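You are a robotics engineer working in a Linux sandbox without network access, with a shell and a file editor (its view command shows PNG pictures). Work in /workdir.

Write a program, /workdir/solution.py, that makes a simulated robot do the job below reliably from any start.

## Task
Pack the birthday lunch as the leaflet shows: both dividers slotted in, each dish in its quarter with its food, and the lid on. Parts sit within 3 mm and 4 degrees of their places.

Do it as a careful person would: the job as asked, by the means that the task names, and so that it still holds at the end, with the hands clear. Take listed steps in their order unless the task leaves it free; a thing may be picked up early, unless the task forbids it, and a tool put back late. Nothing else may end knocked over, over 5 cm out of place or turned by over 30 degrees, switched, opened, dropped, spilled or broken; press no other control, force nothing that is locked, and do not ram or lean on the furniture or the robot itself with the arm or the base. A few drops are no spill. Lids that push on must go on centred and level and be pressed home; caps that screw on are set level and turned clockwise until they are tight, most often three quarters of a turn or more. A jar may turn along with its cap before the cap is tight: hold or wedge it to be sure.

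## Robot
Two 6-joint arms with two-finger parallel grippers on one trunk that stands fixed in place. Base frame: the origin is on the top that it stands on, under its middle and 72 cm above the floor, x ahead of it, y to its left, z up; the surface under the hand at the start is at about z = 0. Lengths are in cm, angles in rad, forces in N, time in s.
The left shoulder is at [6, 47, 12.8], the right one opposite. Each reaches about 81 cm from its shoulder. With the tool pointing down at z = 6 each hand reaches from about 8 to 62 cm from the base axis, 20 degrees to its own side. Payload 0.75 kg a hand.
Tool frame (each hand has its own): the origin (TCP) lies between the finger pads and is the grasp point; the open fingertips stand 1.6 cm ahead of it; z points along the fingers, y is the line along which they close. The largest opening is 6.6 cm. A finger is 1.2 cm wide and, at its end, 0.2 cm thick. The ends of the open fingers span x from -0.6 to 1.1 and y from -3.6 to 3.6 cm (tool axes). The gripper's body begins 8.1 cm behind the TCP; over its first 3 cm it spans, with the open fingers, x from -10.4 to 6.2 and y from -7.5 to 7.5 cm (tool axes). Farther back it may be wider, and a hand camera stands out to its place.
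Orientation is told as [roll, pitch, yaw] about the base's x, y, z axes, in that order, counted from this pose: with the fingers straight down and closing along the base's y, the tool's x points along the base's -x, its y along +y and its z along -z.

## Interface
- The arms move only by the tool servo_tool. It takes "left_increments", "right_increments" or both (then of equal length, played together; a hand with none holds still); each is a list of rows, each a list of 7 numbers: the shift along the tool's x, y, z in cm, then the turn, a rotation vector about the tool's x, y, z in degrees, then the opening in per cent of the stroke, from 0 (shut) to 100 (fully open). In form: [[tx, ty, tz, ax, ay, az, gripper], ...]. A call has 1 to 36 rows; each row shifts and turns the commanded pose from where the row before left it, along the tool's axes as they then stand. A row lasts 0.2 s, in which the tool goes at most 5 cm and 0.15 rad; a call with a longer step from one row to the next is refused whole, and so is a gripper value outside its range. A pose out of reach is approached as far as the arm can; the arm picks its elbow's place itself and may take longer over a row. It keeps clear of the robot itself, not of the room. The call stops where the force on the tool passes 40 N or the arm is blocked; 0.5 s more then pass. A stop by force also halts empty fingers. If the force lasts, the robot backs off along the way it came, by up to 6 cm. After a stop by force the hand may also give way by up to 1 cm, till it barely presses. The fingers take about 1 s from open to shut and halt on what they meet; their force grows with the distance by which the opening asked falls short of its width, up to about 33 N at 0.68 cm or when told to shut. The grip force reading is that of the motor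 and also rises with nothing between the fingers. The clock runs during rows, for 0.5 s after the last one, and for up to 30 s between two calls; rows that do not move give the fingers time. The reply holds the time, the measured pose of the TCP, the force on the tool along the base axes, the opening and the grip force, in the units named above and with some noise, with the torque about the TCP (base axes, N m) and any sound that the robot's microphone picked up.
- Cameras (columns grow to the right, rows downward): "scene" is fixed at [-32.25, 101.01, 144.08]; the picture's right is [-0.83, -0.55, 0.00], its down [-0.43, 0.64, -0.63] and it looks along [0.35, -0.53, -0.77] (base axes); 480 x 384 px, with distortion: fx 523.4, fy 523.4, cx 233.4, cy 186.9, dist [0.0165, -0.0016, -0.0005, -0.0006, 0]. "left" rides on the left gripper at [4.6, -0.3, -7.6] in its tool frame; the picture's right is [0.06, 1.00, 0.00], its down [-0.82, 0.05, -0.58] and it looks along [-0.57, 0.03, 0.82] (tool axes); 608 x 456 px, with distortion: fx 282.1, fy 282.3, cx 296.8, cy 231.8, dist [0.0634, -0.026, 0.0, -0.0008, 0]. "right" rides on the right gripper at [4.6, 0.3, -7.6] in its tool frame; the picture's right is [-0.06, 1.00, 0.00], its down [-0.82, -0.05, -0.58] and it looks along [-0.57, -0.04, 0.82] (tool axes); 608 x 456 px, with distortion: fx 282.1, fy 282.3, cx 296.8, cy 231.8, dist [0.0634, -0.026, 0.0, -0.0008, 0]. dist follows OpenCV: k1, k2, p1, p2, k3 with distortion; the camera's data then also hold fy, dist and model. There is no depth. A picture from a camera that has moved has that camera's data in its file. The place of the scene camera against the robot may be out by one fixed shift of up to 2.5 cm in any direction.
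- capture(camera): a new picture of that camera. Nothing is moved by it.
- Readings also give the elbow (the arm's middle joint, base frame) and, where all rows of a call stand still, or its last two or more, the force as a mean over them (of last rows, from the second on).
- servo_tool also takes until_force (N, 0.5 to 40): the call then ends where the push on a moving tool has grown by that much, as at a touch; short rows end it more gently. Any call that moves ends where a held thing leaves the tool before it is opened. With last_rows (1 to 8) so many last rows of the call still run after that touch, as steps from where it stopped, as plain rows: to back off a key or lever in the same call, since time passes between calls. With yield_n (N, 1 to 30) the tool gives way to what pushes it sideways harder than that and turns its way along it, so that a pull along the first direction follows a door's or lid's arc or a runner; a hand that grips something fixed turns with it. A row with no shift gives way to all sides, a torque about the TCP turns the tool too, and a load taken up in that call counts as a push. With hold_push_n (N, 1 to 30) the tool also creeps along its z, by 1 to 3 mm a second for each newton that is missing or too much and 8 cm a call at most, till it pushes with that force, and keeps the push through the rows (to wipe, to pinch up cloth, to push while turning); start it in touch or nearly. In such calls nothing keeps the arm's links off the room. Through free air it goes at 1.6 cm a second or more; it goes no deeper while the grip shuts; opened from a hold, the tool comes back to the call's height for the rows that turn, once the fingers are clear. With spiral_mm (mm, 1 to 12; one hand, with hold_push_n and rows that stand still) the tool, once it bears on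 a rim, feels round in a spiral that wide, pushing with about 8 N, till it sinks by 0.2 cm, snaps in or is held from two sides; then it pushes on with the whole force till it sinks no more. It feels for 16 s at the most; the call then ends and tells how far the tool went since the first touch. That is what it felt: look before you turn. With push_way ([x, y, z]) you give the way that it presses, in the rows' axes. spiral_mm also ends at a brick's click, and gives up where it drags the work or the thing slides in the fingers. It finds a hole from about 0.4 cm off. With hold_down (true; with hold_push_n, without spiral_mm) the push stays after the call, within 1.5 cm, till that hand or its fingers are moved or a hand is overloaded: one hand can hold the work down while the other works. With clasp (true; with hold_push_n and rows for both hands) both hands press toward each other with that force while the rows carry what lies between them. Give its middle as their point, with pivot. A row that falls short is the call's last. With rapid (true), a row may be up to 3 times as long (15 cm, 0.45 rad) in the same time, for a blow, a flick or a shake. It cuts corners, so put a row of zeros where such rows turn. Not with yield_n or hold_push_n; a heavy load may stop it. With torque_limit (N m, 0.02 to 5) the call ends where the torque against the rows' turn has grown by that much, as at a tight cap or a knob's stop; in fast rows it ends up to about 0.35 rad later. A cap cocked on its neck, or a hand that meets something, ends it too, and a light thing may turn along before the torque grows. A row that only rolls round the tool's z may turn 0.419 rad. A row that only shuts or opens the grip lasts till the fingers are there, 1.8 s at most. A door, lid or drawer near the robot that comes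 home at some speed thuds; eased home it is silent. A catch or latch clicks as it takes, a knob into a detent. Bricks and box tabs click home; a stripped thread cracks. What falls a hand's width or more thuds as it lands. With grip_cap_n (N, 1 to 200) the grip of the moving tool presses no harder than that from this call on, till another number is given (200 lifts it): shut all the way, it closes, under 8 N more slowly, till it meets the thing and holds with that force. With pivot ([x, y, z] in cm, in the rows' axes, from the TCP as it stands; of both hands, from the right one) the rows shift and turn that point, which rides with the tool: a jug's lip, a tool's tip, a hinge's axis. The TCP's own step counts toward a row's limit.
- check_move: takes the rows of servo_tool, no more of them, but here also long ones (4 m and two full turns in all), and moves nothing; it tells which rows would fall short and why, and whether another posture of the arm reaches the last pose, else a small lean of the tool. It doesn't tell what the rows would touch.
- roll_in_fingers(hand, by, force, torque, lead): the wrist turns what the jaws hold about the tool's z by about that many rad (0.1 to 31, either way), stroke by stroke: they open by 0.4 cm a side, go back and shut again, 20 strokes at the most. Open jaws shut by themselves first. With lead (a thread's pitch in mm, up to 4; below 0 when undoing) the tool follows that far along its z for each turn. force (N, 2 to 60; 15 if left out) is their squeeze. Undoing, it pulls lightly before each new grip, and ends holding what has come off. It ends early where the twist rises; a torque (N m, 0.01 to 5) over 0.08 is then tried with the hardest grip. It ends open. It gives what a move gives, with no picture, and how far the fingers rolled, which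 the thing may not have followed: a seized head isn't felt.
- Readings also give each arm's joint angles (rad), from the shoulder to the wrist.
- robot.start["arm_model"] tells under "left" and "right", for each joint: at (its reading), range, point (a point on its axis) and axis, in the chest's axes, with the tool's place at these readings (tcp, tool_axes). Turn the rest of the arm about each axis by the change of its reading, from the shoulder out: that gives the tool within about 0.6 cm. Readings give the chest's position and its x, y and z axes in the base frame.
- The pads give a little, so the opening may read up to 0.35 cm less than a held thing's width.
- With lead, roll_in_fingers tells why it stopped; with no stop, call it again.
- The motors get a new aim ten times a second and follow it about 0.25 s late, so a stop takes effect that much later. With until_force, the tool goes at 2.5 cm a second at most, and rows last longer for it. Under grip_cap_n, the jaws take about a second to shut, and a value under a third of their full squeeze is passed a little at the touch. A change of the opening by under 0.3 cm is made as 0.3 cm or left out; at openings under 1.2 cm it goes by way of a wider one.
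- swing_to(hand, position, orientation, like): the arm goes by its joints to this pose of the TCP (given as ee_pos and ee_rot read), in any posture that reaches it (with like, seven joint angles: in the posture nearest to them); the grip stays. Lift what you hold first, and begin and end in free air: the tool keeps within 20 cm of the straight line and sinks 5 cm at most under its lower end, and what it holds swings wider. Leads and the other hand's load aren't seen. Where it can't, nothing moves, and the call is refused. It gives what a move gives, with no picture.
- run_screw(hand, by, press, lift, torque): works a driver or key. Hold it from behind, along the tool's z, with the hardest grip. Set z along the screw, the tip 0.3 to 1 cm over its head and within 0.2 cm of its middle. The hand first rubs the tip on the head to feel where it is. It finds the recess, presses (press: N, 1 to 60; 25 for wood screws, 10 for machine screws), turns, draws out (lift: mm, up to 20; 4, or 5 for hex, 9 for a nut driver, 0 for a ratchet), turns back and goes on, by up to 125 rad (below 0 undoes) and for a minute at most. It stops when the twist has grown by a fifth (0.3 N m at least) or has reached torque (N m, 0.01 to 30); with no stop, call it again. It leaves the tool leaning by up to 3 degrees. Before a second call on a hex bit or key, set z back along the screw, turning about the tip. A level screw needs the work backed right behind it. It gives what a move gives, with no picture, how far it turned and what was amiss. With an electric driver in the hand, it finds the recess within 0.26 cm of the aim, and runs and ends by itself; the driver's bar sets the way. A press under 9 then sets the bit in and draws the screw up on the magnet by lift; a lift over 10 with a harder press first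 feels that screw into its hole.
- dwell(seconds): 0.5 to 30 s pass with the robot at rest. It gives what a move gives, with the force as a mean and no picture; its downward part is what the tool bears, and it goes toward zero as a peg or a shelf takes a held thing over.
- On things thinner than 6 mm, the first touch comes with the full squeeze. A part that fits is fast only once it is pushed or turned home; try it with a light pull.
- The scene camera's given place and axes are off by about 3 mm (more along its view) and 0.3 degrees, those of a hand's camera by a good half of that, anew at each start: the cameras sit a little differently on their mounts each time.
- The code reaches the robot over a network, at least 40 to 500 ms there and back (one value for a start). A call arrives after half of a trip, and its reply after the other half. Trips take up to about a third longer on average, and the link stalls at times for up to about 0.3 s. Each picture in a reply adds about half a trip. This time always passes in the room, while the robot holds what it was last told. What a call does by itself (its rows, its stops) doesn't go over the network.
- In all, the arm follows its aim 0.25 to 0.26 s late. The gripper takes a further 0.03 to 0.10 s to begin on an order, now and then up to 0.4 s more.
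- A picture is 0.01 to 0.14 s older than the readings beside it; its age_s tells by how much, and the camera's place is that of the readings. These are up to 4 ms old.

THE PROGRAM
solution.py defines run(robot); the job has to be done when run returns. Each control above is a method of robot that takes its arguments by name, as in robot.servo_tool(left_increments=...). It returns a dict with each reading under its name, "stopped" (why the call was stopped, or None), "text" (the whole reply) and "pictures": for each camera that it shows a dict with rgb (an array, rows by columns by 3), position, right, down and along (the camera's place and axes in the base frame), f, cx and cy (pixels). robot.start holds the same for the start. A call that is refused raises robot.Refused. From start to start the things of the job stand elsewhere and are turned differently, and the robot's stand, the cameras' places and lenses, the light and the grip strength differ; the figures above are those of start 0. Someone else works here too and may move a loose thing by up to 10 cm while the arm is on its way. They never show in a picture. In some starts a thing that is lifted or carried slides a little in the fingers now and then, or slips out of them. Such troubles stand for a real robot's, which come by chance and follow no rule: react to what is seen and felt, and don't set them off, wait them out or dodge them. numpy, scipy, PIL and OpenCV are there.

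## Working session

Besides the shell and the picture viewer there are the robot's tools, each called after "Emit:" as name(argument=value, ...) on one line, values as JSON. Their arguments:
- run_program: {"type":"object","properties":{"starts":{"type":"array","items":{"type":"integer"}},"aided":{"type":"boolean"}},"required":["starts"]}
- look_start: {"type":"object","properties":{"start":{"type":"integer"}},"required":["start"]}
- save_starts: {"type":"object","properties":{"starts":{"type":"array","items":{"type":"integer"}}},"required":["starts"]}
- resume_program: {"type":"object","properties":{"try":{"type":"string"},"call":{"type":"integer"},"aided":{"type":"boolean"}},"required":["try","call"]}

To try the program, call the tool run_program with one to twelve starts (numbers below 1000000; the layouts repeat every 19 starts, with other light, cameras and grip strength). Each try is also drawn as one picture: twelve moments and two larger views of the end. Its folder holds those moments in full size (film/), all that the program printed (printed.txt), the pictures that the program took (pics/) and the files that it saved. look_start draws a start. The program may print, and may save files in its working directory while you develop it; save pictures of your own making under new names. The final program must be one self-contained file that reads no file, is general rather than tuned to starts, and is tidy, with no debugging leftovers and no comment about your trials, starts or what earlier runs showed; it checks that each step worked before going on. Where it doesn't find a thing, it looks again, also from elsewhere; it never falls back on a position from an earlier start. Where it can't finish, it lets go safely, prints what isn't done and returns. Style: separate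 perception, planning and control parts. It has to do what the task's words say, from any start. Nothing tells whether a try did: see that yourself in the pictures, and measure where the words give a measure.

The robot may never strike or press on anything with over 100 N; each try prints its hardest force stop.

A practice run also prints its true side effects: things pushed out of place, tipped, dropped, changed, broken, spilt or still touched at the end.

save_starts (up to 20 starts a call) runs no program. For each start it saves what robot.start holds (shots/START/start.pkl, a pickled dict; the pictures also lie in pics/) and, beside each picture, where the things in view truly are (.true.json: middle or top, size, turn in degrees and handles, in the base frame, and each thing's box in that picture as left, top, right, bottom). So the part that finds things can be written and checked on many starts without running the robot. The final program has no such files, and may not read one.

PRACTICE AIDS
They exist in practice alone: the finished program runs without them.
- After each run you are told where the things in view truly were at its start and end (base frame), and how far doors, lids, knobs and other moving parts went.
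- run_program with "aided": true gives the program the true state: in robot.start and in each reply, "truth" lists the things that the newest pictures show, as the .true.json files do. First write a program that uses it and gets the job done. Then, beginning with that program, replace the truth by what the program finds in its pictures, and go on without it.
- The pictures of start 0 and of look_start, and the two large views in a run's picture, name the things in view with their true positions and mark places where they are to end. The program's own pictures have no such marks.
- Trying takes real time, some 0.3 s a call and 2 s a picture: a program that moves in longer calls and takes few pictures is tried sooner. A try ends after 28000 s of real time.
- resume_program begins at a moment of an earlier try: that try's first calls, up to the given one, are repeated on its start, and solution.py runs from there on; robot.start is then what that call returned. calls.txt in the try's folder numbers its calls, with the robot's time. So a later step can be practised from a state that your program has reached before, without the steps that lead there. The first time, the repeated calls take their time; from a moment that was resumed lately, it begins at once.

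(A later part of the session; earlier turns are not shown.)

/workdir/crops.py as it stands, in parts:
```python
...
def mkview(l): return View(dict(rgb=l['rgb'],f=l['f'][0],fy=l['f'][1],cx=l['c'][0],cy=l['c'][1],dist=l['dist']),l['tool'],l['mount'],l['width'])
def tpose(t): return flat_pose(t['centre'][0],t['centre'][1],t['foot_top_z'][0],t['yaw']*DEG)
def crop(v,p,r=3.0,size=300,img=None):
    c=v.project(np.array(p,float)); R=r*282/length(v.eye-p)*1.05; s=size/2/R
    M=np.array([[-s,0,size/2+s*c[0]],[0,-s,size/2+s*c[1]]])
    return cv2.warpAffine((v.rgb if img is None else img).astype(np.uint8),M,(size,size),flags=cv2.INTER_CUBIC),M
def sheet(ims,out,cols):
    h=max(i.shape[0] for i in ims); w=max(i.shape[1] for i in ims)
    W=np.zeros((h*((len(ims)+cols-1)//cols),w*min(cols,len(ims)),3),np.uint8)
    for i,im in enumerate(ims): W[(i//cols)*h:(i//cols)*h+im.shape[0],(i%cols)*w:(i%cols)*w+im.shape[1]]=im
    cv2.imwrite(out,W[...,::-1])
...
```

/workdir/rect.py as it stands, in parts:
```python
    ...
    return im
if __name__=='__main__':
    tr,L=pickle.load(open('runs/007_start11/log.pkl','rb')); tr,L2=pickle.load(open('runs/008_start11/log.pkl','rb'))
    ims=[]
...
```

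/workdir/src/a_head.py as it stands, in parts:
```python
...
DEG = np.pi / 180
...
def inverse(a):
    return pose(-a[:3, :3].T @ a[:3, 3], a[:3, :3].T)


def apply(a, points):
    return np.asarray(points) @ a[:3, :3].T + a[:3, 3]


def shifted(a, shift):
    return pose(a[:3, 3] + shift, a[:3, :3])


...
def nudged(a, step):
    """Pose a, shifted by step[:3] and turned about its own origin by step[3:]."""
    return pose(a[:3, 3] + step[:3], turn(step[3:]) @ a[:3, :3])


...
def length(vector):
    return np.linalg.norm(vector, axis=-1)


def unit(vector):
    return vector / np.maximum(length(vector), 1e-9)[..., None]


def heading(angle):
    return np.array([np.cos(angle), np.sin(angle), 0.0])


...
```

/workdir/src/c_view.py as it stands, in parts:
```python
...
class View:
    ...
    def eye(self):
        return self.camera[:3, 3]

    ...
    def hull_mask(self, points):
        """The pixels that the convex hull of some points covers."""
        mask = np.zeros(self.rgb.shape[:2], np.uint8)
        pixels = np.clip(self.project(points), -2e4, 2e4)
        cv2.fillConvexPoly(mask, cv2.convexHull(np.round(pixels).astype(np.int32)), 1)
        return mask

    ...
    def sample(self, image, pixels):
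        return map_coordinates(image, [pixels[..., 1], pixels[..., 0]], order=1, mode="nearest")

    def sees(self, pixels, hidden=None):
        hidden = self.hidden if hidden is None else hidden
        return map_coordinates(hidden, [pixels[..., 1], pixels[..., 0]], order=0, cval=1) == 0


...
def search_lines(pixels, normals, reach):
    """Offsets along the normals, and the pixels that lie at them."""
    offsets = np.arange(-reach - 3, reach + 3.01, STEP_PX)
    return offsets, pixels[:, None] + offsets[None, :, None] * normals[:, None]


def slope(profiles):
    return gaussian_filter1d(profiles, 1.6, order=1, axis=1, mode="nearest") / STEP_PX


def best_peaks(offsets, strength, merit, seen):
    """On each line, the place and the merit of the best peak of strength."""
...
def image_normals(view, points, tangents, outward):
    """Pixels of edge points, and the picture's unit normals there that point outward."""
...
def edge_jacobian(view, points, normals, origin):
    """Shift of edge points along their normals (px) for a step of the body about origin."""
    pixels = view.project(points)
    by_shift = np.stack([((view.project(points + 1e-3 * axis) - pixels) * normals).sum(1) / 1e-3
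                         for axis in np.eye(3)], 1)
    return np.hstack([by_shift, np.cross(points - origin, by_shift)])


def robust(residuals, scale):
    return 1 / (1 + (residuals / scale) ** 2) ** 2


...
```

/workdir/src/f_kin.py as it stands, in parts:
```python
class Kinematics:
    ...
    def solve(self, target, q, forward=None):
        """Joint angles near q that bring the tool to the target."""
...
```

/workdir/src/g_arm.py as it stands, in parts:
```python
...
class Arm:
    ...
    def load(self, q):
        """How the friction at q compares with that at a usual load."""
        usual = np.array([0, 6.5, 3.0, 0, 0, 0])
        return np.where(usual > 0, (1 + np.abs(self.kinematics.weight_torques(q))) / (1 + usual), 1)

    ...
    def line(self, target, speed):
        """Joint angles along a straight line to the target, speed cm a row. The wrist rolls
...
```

View /workdir/tmp/m.png

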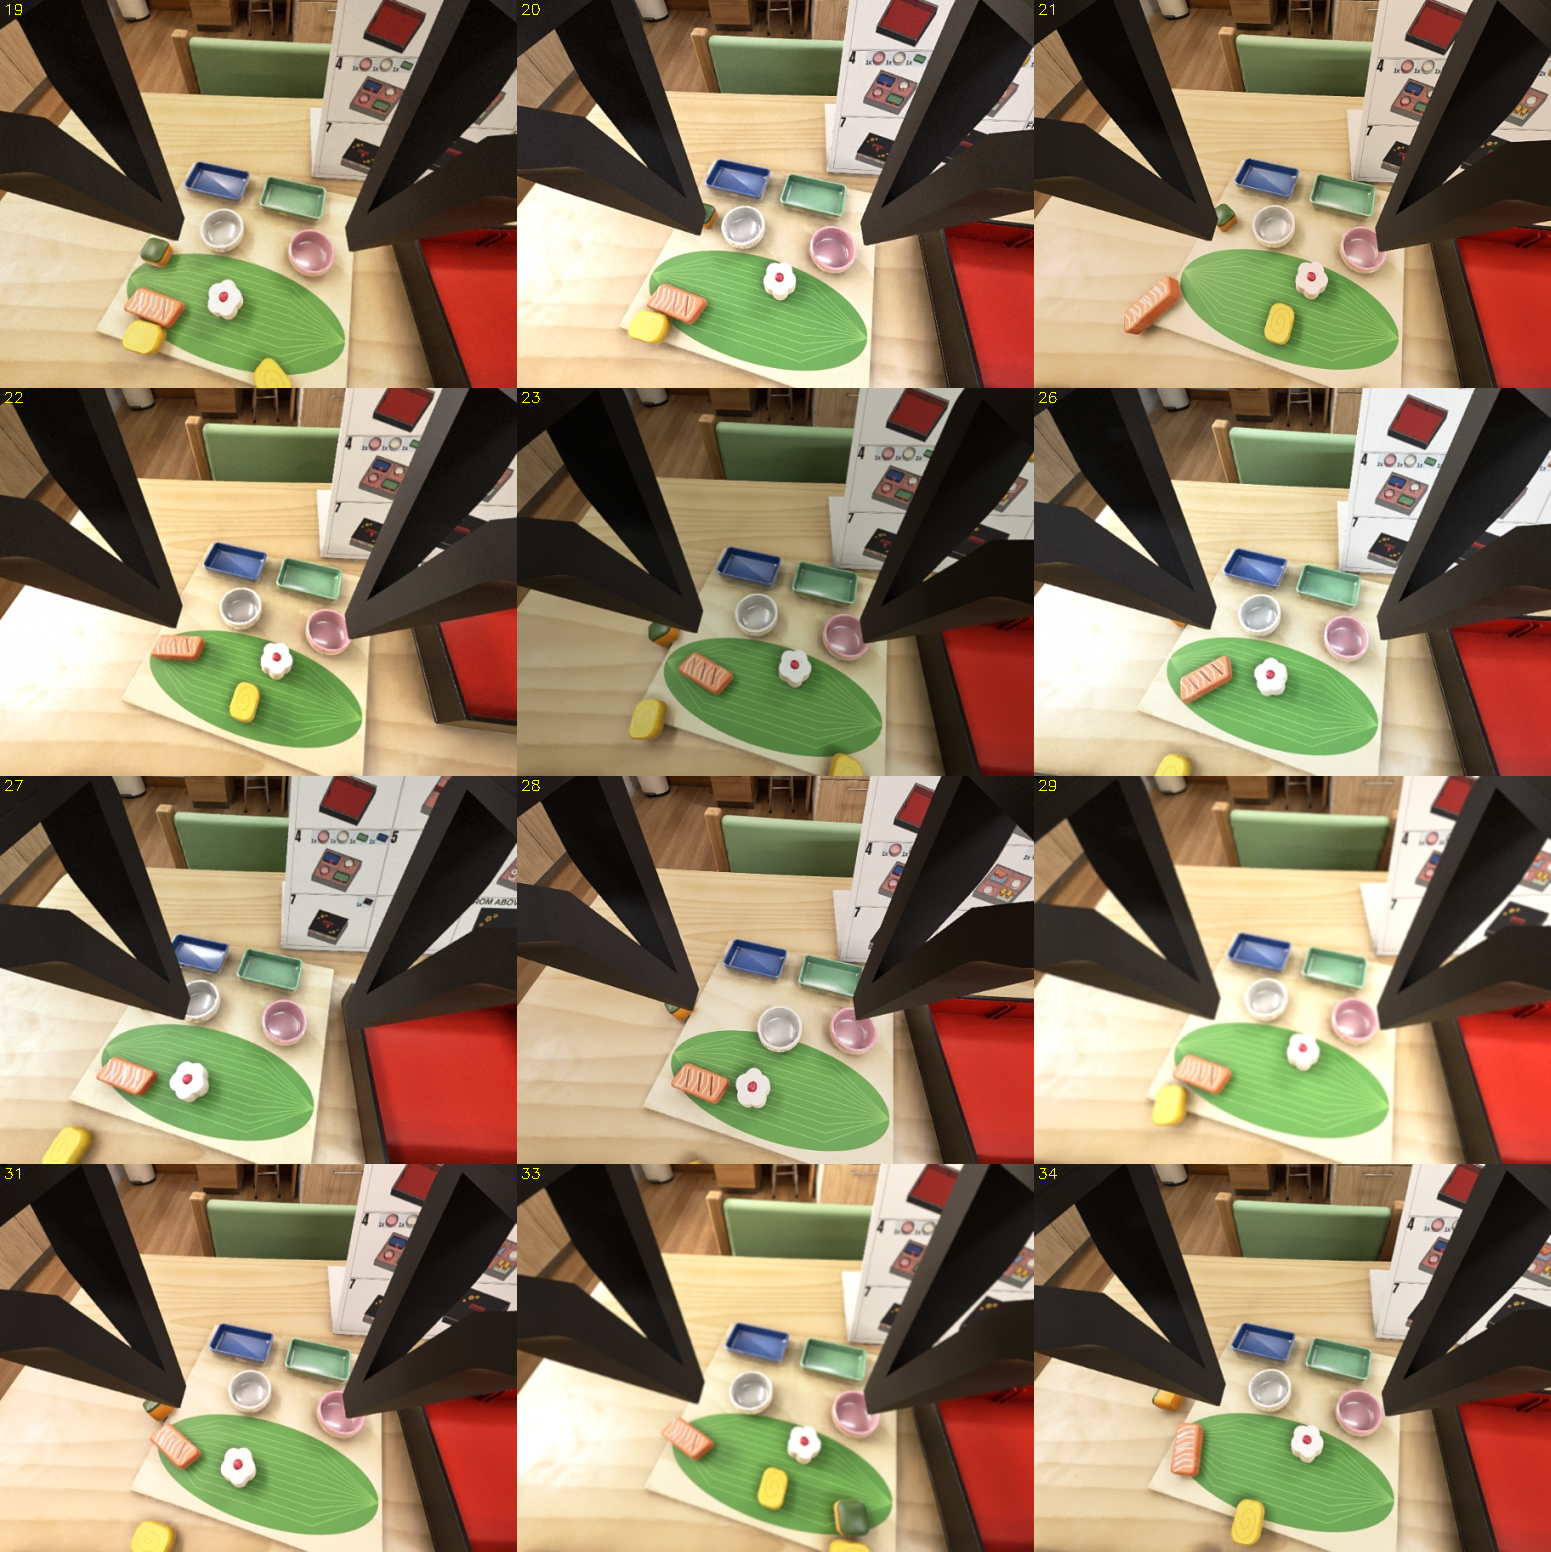

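```bash
cd /workdir && cat > shapes0.py <<'E'
from crops import *
def loft(centres, levels, steps=24):
    ring = np.array([heading(angle)[:2] for angle in np.arange(steps) * 2 * np.pi / steps])
    centres = np.array(centres, float); points = []
    for z, radius, *scale in levels:
        middle=centres.mean(0); c=middle+(centres-middle)*(scale[0] if scale else 1)
        cloud = (c[:, None] + radius * ring).reshape(-1, 2).astype(np.float32)
        outline = cv2.convexHull(cloud)[:, 0]
        points.append(np.c_[outline, np.full(len(outline), z)])
    return np.vstack(points)
def corners(x,y): return [(x,y),(-x,y),(-x,-y),(x,-y)]
def block(x0,x1,y,z0,z1): return np.array(list(itertools.product((x0,x1),(-y,y),(z0,z1))),float)
SH={
 'oblong':(dict(a=4.2,b=2.3,r=.6,z=1.95), lambda a,b,r,z:[loft(corners(a,b),[(z,r)])]),
 'round':(dict(r=2.9,z=2.78), lambda r,z:[loft([(0,0)],[(z,r)],48)]),
 'salmon':(dict(x1=2.8,y1=.78,x2=2.2,y2=1.05,r=.45,t=.25,b=.2), lambda x1,y1,x2,y2,r,t,b:[loft([(x1,y1),(-x2,y2),(-x1,-y1),(x2,-y2)],[(0,r-b),(.3*b,r-.3*b),(b,r),(2-t,r),(2-.3*t,r-.3*t),(2,r-t)])]),
 'omelette':(dict(a=1.4,b=1.9,r=.95,t=.1,tz=.4,u=.1,uz=.4), lambda a,b,r,t,tz,u,uz:[loft(corners(a-r,b-r),[(0,r-u),(uz,r),(2.4-tz,r),(2.4,r-t)])]),
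 'pumpkin':(dict(a=1.5,r=.8,u=.15,uz=.25,sz=2.2,cz=2.6,t=.08,dz=2.8), lambda a,r,u,uz,sz,cz,t,dz:[loft(corners(a-r,a-r),[(0,r-u),(uz,r),(sz,r),(cz,r-t),(dz,r*.6,.6),(2.9,.1,.1)])]),
 'rice':(dict(R=2.03,r=1.0,h=2.9,t=.1,u=.1), lambda R,r,h,t,u:[loft([(R-r)*heading(k*72*DEG)[:2]],[(0,r-u),(u,r),(h-t,r),(h,r-t)]) for k in range(5)]+[loft([(0,0)],[(0,1.),(h,1.)],8)]),
 'long':(dict(a=11.35,w=.25,n=.35,nz=2.,h=4.), lambda a,w,n,nz,h:[block(-a,-n,w,0,h),block(n,a,w,0,h),block(-a,a,w,0,nz)]),
 'short':(dict(a=9.15,w=.25,n=.35,nz=2.,h=4.), lambda a,w,n,nz,h:[block(-a,-n,w,0,h),block(n,a,w,0,h),block(-a,a,w,nz,h)]),
 'lid':(dict(a=12.,b=9.8,z0=.6,z1=1.2), lambda a,b,z0,z1:[block(-a,a,b,z0,z1)]),
 'handle':(dict(a=3.5,b=.65,z0=1.2,z1=3.,r=.2), lambda a,b,z0,z1,r:[loft(corners(a-r,b-r),[(z0,r),(z1-r,r),(z1-.3*r,.7*r),(z1,.01)],12)]),
}
def kind(name):
    for k in SH:
        if k in name: return k
def shape(name,**p):
    d,f=SH[kind(name)]; return f(**{**d,**p})
E
cat > tmp/a.py <<'E'
import glob,sys; sys.path.insert(0,'.')
from shapes0 import *
from collections import defaultdict
S=defaultdict(list)
for d in sorted(glob.glob('runs/009_*')):
    tr,L=pickle.load(open(d+'/log.pkl','rb'))
    for l in L:
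        if 'truth' not in l or l['tag']=='leaflet': continue
        v=mkview(l); hsv=cv2.cvtColor(cv2.GaussianBlur(v.rgb,(0,0),1)/255,cv2.COLOR_RGB2HSV); used=v.hidden.copy()
        for t in l['truth']:
            T=tpose(t)
            if not kind(t['name']) or 'stand' in t['name']:
                if 'board' not in t['name']:
                    P=apply(T,block(-t['size'][0]/2,t['size'][0]/2,t['size'][1]/2,0,t['size'][2]))
                    if apply(inverse(v.camera),P)[:,2].min()>1: used|=v.hull_mask(P)
                continue
            m=0*v.hidden; P=[apply(T,p) for p in shape(t['name'])]
            if apply(inverse(v.camera),np.vstack(P))[:,2].min()<1: continue
            for p in P: m|=v.hull_mask(p)
            used|=cv2.dilate(m,np.ones((15,15),np.uint8))
            if t['tilt']>3 or length(v.eye-T[:3,3])>45: continue
            m=cv2.erode(m,np.ones((5,5),np.uint8))&(1-v.hidden); px=hsv[m>0]
            if len(px)>100: S[t['name']].append((d[-2:],px[np.random.choice(len(px),100)]))
        if l['tag']=='survey' and l['hand']=='left':
            m=v.hull_mask(apply(tpose(tr['cypress serving board']),block(-14,14,13,.8,.8))); px=hsv[(m>0)&(used==0)]
            for n,p in (('leaf',px[px[:,0]>70]),('board',px[px[:,0]<=70])):
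                if len(p)>100: S[n].append((d[-2:],p[np.random.choice(len(p),300)]))
            m2=v.hull_mask(block(15,45,0,0,0)[:,:]*1+0) *0
            m2=v.hull_mask(np.array([[14,0,0],[14,60,0],[50,60,0],[50,20,0.]])); p=hsv[(m2>0)&(m==0)&(used==0)]
            if len(p)>100: S['table'].append((d[-2:],p[np.random.choice(len(p),300)]))
import matplotlib; matplotlib.use('Agg'); import matplotlib.pyplot as plt
fig,ax=plt.subplots(4,4,figsize=(16,13)); ax=ax.ravel()
for a,(n,l) in zip(ax,S.items()):
    p=np.vstack([x[1] for x in l]); h=(p[:,0]+60)%360-60
    a.scatter(h,p[:,1],c=cv2.cvtColor(p[None],cv2.COLOR_HSV2RGB)[0].clip(0,1),s=3); a.set_title(n+' V %.2f %.2f %.2f'%tuple(np.percentile(p[:,2],[3,50,97]))); a.set_xlim(-60,250); a.set_ylim(0,1); a.grid(); a.set_xticks(range(-60,250,30)); a.set_facecolor('#999')
plt.tight_layout(); plt.savefig('tmp/m.png',dpi=100)
E
python tmp/a.py
```

```text
Traceback (most recent call last):
  File "/workdir/tmp/a.py", line 31, in <module>
    import matplotlib; matplotlib.use('Agg'); import matplotlib.pyplot as plt
    ^^^^^^^^^^^^^^^^^
ModuleNotFoundError: No module named 'matplotlib'
```

View /workdir/tmp/m.png

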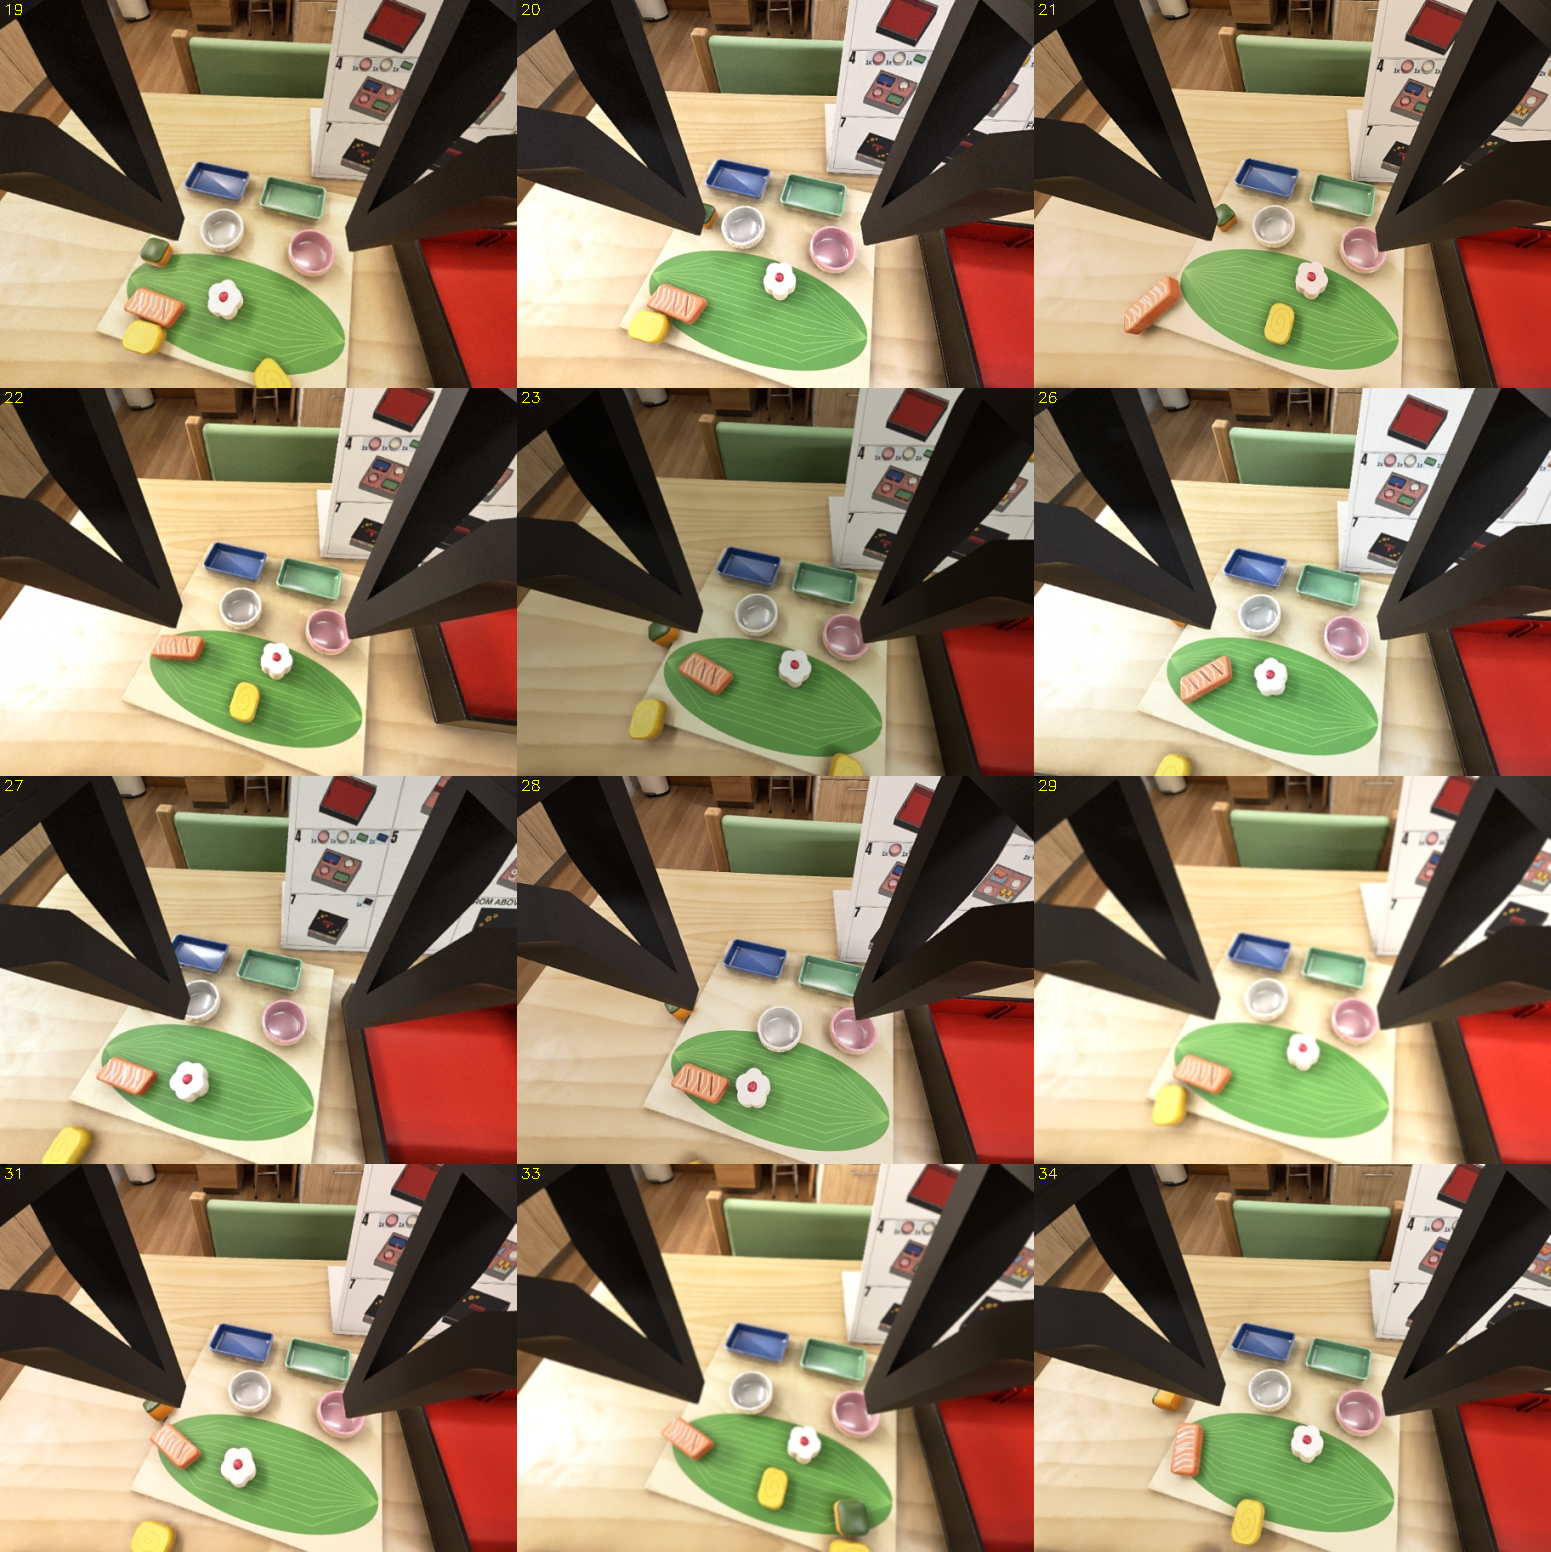

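```bash
cd /workdir && sed -i '/^import matplotlib/,$d' tmp/a.py && cat >> tmp/a.py <<'E'
ims=[]
for n,l in S.items():
    if 'short' in n or 'white' in n and 0: continue
    p=np.vstack([x[1] for x in l]); h=(p[:,0]+60)%360-60; im=np.full((230,640,3),120,np.uint8)
    for g in range(-60,260,20): cv2.line(im,((g+60)*2,20),((g+60)*2,220),(90,90,90)); cv2.putText(im,str(g),((g+60)*2,228),0,.3,(255,255,255))
    for g in range(0,11,2): cv2.line(im,(0,220-g*20),(640,220-g*20),(90,90,90))
    c=(cv2.cvtColor(p[None],cv2.COLOR_HSV2RGB)[0].clip(0,1)*255).astype(np.uint8); x=((h+60)*2).astype(int).clip(0,639); y=(220-p[:,1]*200).astype(int); im[y,x]=c
    cv2.putText(im,n+' V %.2f %.2f %.2f'%tuple(np.percentile(p[:,2],[3,50,97])),(3,14),0,.5,(255,255,0)); ims.append(im)
sheet(ims,'tmp/m.png',2)
E
python tmp/a.py && echo done
```

```text
done
```

View /workdir/tmp/m.png

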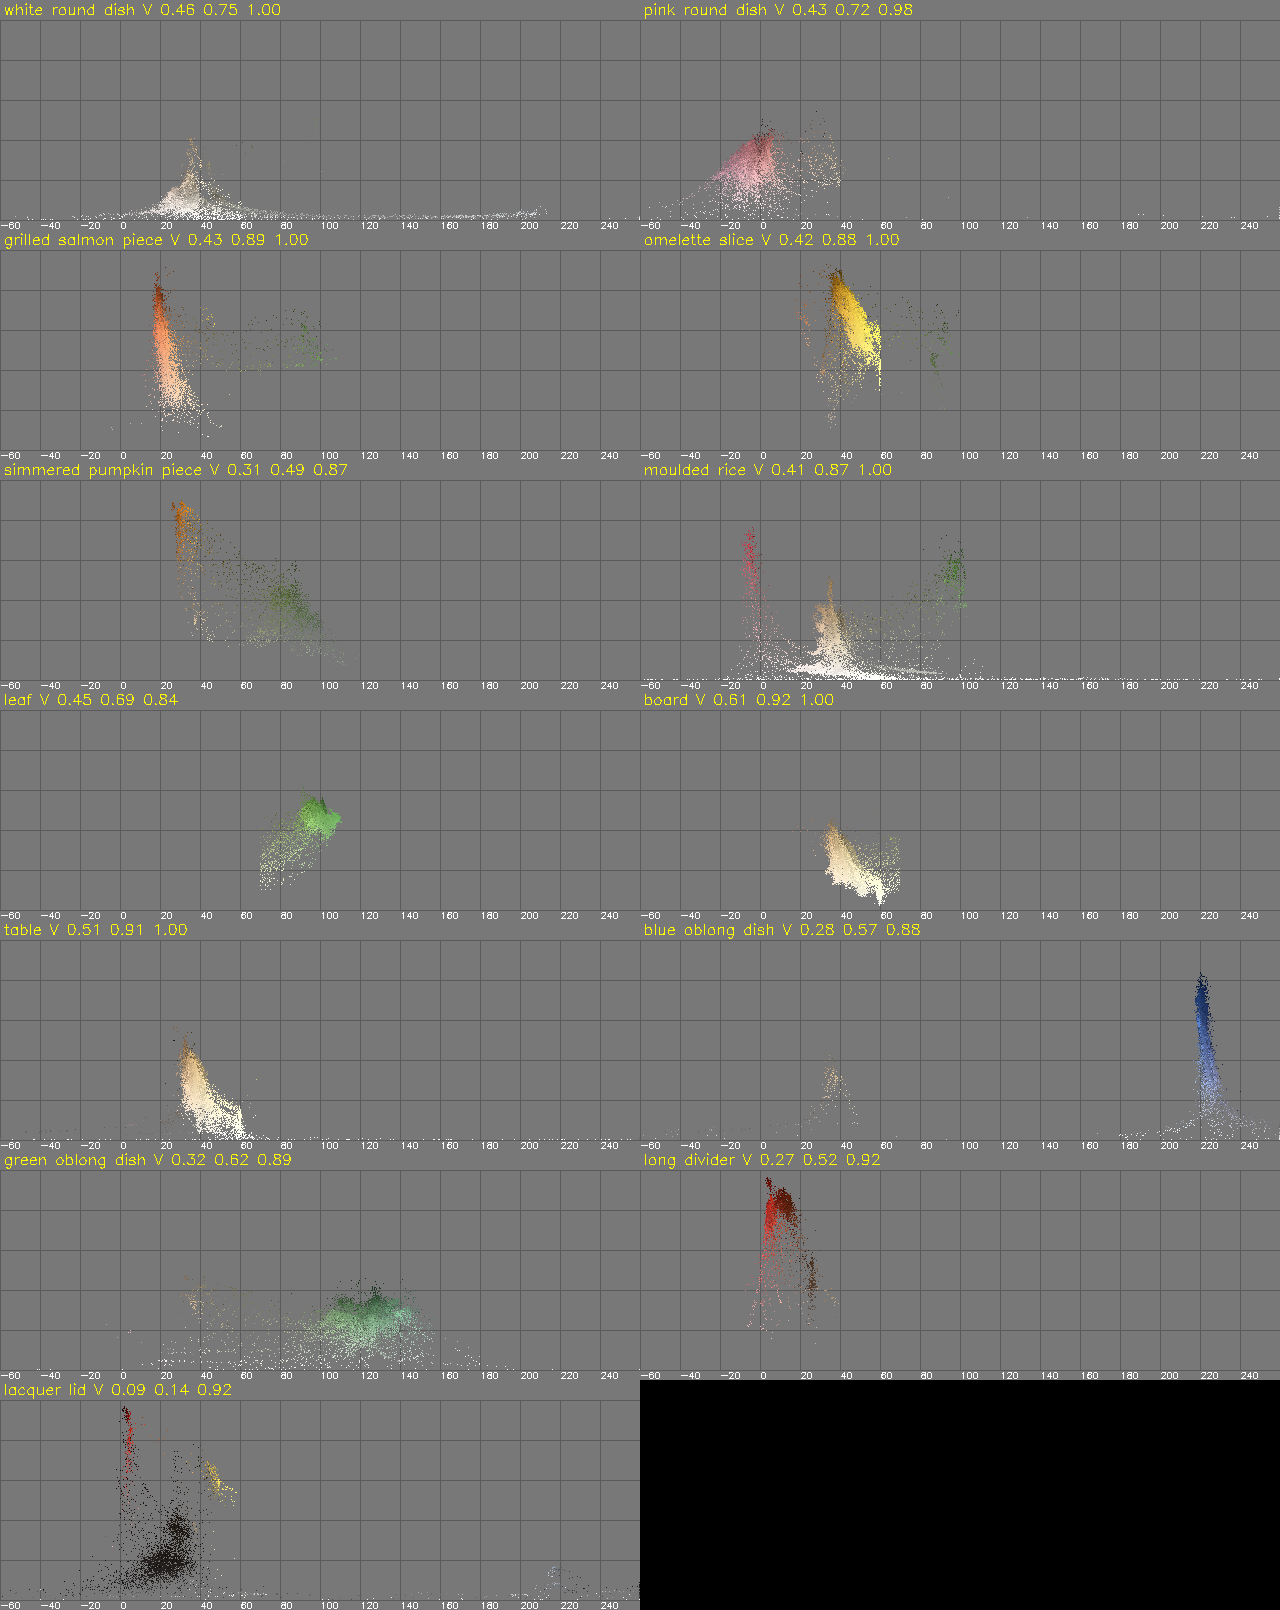

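```bash
cd /workdir && cat > tmp/sil.py <<'E'
def silhouette(view, place, pieces, spacing=3.0):
    """Points on the outline of some convex pieces, spacing px apart, their pixels and normals."""
    def flat(points):
        return (points[:, :2] - view.eye[:2]) / np.maximum(view.eye[2] - points[:, 2:], 0.1)

    loops = []
    for piece in pieces:
        points = apply(place, piece)
        order = cv2.convexHull(flat(points).astype(np.float32), returnPoints=False)[:, 0]
        loops.append(points[np.r_[order, order[0]]])
    found = []
    for loop in loops:
        sides = np.diff(loop, axis=0)
        marks = np.r_[0, np.cumsum(length(np.diff(flat(loop), axis=0)))]
        count = int(np.clip(marks[-1] * view.focal[0] / spacing, 8, 500))
        index, share = np.divmod(np.interp((np.arange(count) + 0.5) / count * marks[-1], marks, np.arange(len(marks))), 1)
        points, tangents = loop[index.astype(int)] + share[:, None] * sides[index.astype(int)], sides[index.astype(int)]
        free = np.ones(count, bool)
        for other in (flat(other) for other in loops if other is not loop):
            inward = unit(np.diff(other, axis=0))[:, ::-1] * (-1, 1)
            free &= (flat(points) @ inward.T - (other[:-1] * inward).sum(1)).min(1) < 1e-3
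        found.append(np.hstack([points, unit(tangents), points - loop[:-1].mean(0)])[free])
    points, tangents, outward = np.hsplit(np.vstack(found), 3)
    return points, *image_normals(view, points, tangents, outward)

def sharpest_edges(view, pixels, normals, reach):
    offsets, lines = search_lines(pixels, normals, reach)
    strength = length(np.stack([slope(view.sample(view.rgb[..., k], lines)) for k in range(3)], -1))
    return best_peaks(offsets, strength, strength * np.exp(-(offsets / (reach + 1)) ** 2), view.sees(lines))
E
cat > fitshape.py <<'E'
from shapes0 import *
exec(open('tmp/sil.py').read())
import glob
def data(k):
    out=[]
    runs=['007_start11','008_start11'] + ([] if k in('salmon','omelette','pumpkin','rice') else ['009_start19','009_start21','009_start28','009_start34','009_start23'])
    for r in runs:
        tr,L=pickle.load(open(f'runs/{r}/log.pkl','rb'))
        for n,t in tr.items():
            if kind(n)!=('lid' if k=='handle' else k) or 'stand' in n or ('pink' in n and r in('007_start11','009_start21')): continue
            vs=[mkview(l) for l in L if l['tag']==n or (l['tag']=='survey' or k in('long','short') and 'divid' in l['tag']) and length(l['tool'][:3,3]-t['centre'])<36]
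            if vs: out.append((tpose(t),vs))
    return out
def run(k,fix=()):
    d,f=SH[k]; names=[n for n in d if n not in fix]; p=dict(d); D=data(k); views=[(i,v) for i,(T,vs) in enumerate(D) for v in vs]
    X=np.zeros(len(names)+6*len(D)+3*len(views)); sig=np.r_[[.25]*len(names),np.tile([.1,.1,.06,.003,.003,.008 if k!='round' else 1e-4],len(D)),[.04]*3*len(views)]
    for it,reach in enumerate((6,5,4,3,2,2,1.5,1.5,1.5)):
        p={**d,**{n:d[n]+X[j] for j,n in enumerate(names)}}; J=[];R=[];ims=[]
        for m,(i,v) in enumerate(views):
            o=len(names)+6*i; o2=len(names)+6*len(D)+3*m; T=shifted(nudged(D[i][0],X[o:o+6]),X[o2:o2+3])
            P,px,nm=silhouette(v,T,f(**p),2.5); off,mer=sharpest_edges(v,px,nm,reach); g=mer>5
            j=np.zeros((len(P),len(X))); j[:,o:o+6]=edge_jacobian(v,P,nm,T[:3,3]); j[:,o2:o2+3]=j[:,o:o+3]
            for a,n in enumerate(names):
                _,px2,nm2=silhouette(v,T,f(**{**p,n:p[n]+.02}),.7); near=np.argmin(length(px[:,None]-px2)+8*length(nm[:,None]-nm2),1); j[:,a]=np.clip(((px2[near]-px)*nm2[near]).sum(1)/.02,-60,60)
            J.append(j[g]);R.append(off[g])
            if it==8 and len(ims)<15:
                im,M=crop(v,apply(T,np.vstack(f(**p)).mean(0)),np.ptp(np.vstack(f(**p)),axis=0).max()*.7)
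                for q,oo,gg in zip(px@M[:,:2].T+M[:,2],off,g): cv2.circle(im,(int(q[0]*8),int(q[1]*8)),7,(255,0,255) if gg and abs(oo)>.7 else (0,255,255) if gg else (0,0,0),-1,16,3)
                ims.append(im)
        J=np.vstack(J);R=np.concatenate(R);c=np.zeros(len(X))
        for s in np.geomspace(reach,max(reach/4,.6),5):
            w=robust(R-J@c,s)/1.5**2; c=np.linalg.solve((J.T*w)@J+np.diag(sig**-2.),(J.T*w)@R-X/sig**2)
        X+=c
    print(k,{n:round(float(p[n]),3) for n in p},'med',np.median(np.abs(R)).round(2),'in',(np.abs(R)<.7).mean().round(2),len(views)); print('  pose',X[len(names):len(names)+6*len(D)].reshape(-1,6)[:3]*[1,1,1,57,57,57])
    sheet(ims,f'tmp/fit_{k}.png',5)
if __name__=='__main__':
    for k in sys.argv[1:]: run(k)
E
time python fitshape.py salmon omelette pumpkin rice oblong round long short lid handle
```

```text
salmon {'x1': 2.707, 'y1': 0.741, 'x2': 2.217, 'y2': 1.016, 'r': 0.537, 't': 0.188, 'b': 0.344} med 0.14 in 0.95 10
  pose [[-0.01 -0.05  0.16 -0.11 -0.01 -0.  ]]
omelette {'a': 1.417, 'b': 1.912, 'r': 1.01, 't': 0.07, 'tz': 0.142, 'u': 0.237, 'uz': 0.284} med 0.17 in 0.95 11
  pose [[ 0.01 -0.02  0.13 -0.09 -0.02  0.37]
 [-0.02  0.02  0.04 -0.02  0.    0.05]]
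pumpkin {'a': 1.52, 'r': 0.838, 'u': 0.385, 'uz': 0.496, 'sz': 2.206, 'cz': 2.792, 't': 0.07, 'dz': 2.8} med 0.23 in 0.84 9
  pose [[-0.03 -0.05  0.03 -0.05 -0.01  0.34]]
rice {'R': 1.945, 'r': 0.988, 'h': 2.547, 't': -0.848, 'u': 0.328} med 0.39 in 0.66 9
  pose [[ 0.01  0.   -0.01 -0.02 -0.01  0.09]]
oblong {'a': 3.88, 'b': 2.138, 'r': 0.793, 'z': 1.851} med 0.27 in 0.72 30
  pose [[-0.31  0.14 -0.08 -0.   -0.02  0.64]
 [-0.16  0.05 -0.12 -0.   -0.02  0.62]
 [-0.3   0.23  0.08 -0.   -0.04 -0.36]]
round {'r': 2.819, 'z': 2.93} med 0.64 in 0.53 42
  pose [[-0.11  0.01  0.17  0.01  0.01  0.  ]
 [ 0.1  -0.    0.19 -0.1  -0.1   0.  ]
 [-0.25 -0.12  0.03 -0.   -0.04  0.  ]]
long {'a': 11.314, 'w': 0.243, 'n': 0.312, 'nz': 2.008, 'h': 3.95} med 0.18 in 0.88 29
  pose [[-0.01 -0.03  0.06 -0.    0.17  0.59]
 [ 0.08  0.07  0.05 -0.06 -0.09  0.29]
 [ 0.08  0.02 -0.    0.11 -0.01 -0.37]]
short {'a': 9.094, 'w': 0.248, 'n': 0.32, 'nz': 2.145, 'h': 3.95} med 0.2 in 0.86 29
  pose [[ 0.   -0.08 -0.01 -0.12  0.21  0.61]
 [ 0.12  0.05  0.04 -0.15  0.08  0.36]
 [ 0.09 -0.01  0.    0.04  0.05 -0.24]]
lid {'a': 11.943, 'b': 9.759, 'z0': 0.932, 'z1': 1.214} med 0.13 in 0.87 17
  pose [[ 0.04 -0.03 -0.23 -0.38  0.32  0.61]
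 [ 0.16  0.1   0.01 -0.03 -0.16  0.31]
 [ 0.06 -0.11  0.    0.08  0.03 -0.14]]
handle {'a': 3.783, 'b': 0.792, 'z0': 1.519, 'z1': 3.078, 'r': 0.2} med 0.19 in 0.89 17
  pose [[ 0.01 -0.04 -0.16  0.03  0.13  0.56]
 [ 0.27  0.09  0.04 -0.02  0.02  0.22]
 [ 0.21 -0.14  0.02  0.02  0.01 -0.01]]
real	1m57.470s
user	2m4.665s
sys	0m3.515s
```

```bash
cd /workdir && python - <<'E'
import cv2,numpy as np
ims=[cv2.imread(f'tmp/fit_{k}.png')[:h] for k,h in (('rice',300),('round',600),('oblong',300),('pumpkin',300))]
cv2.imwrite('tmp/m.png',np.vstack(ims))
E
```

```text
(no output)
```

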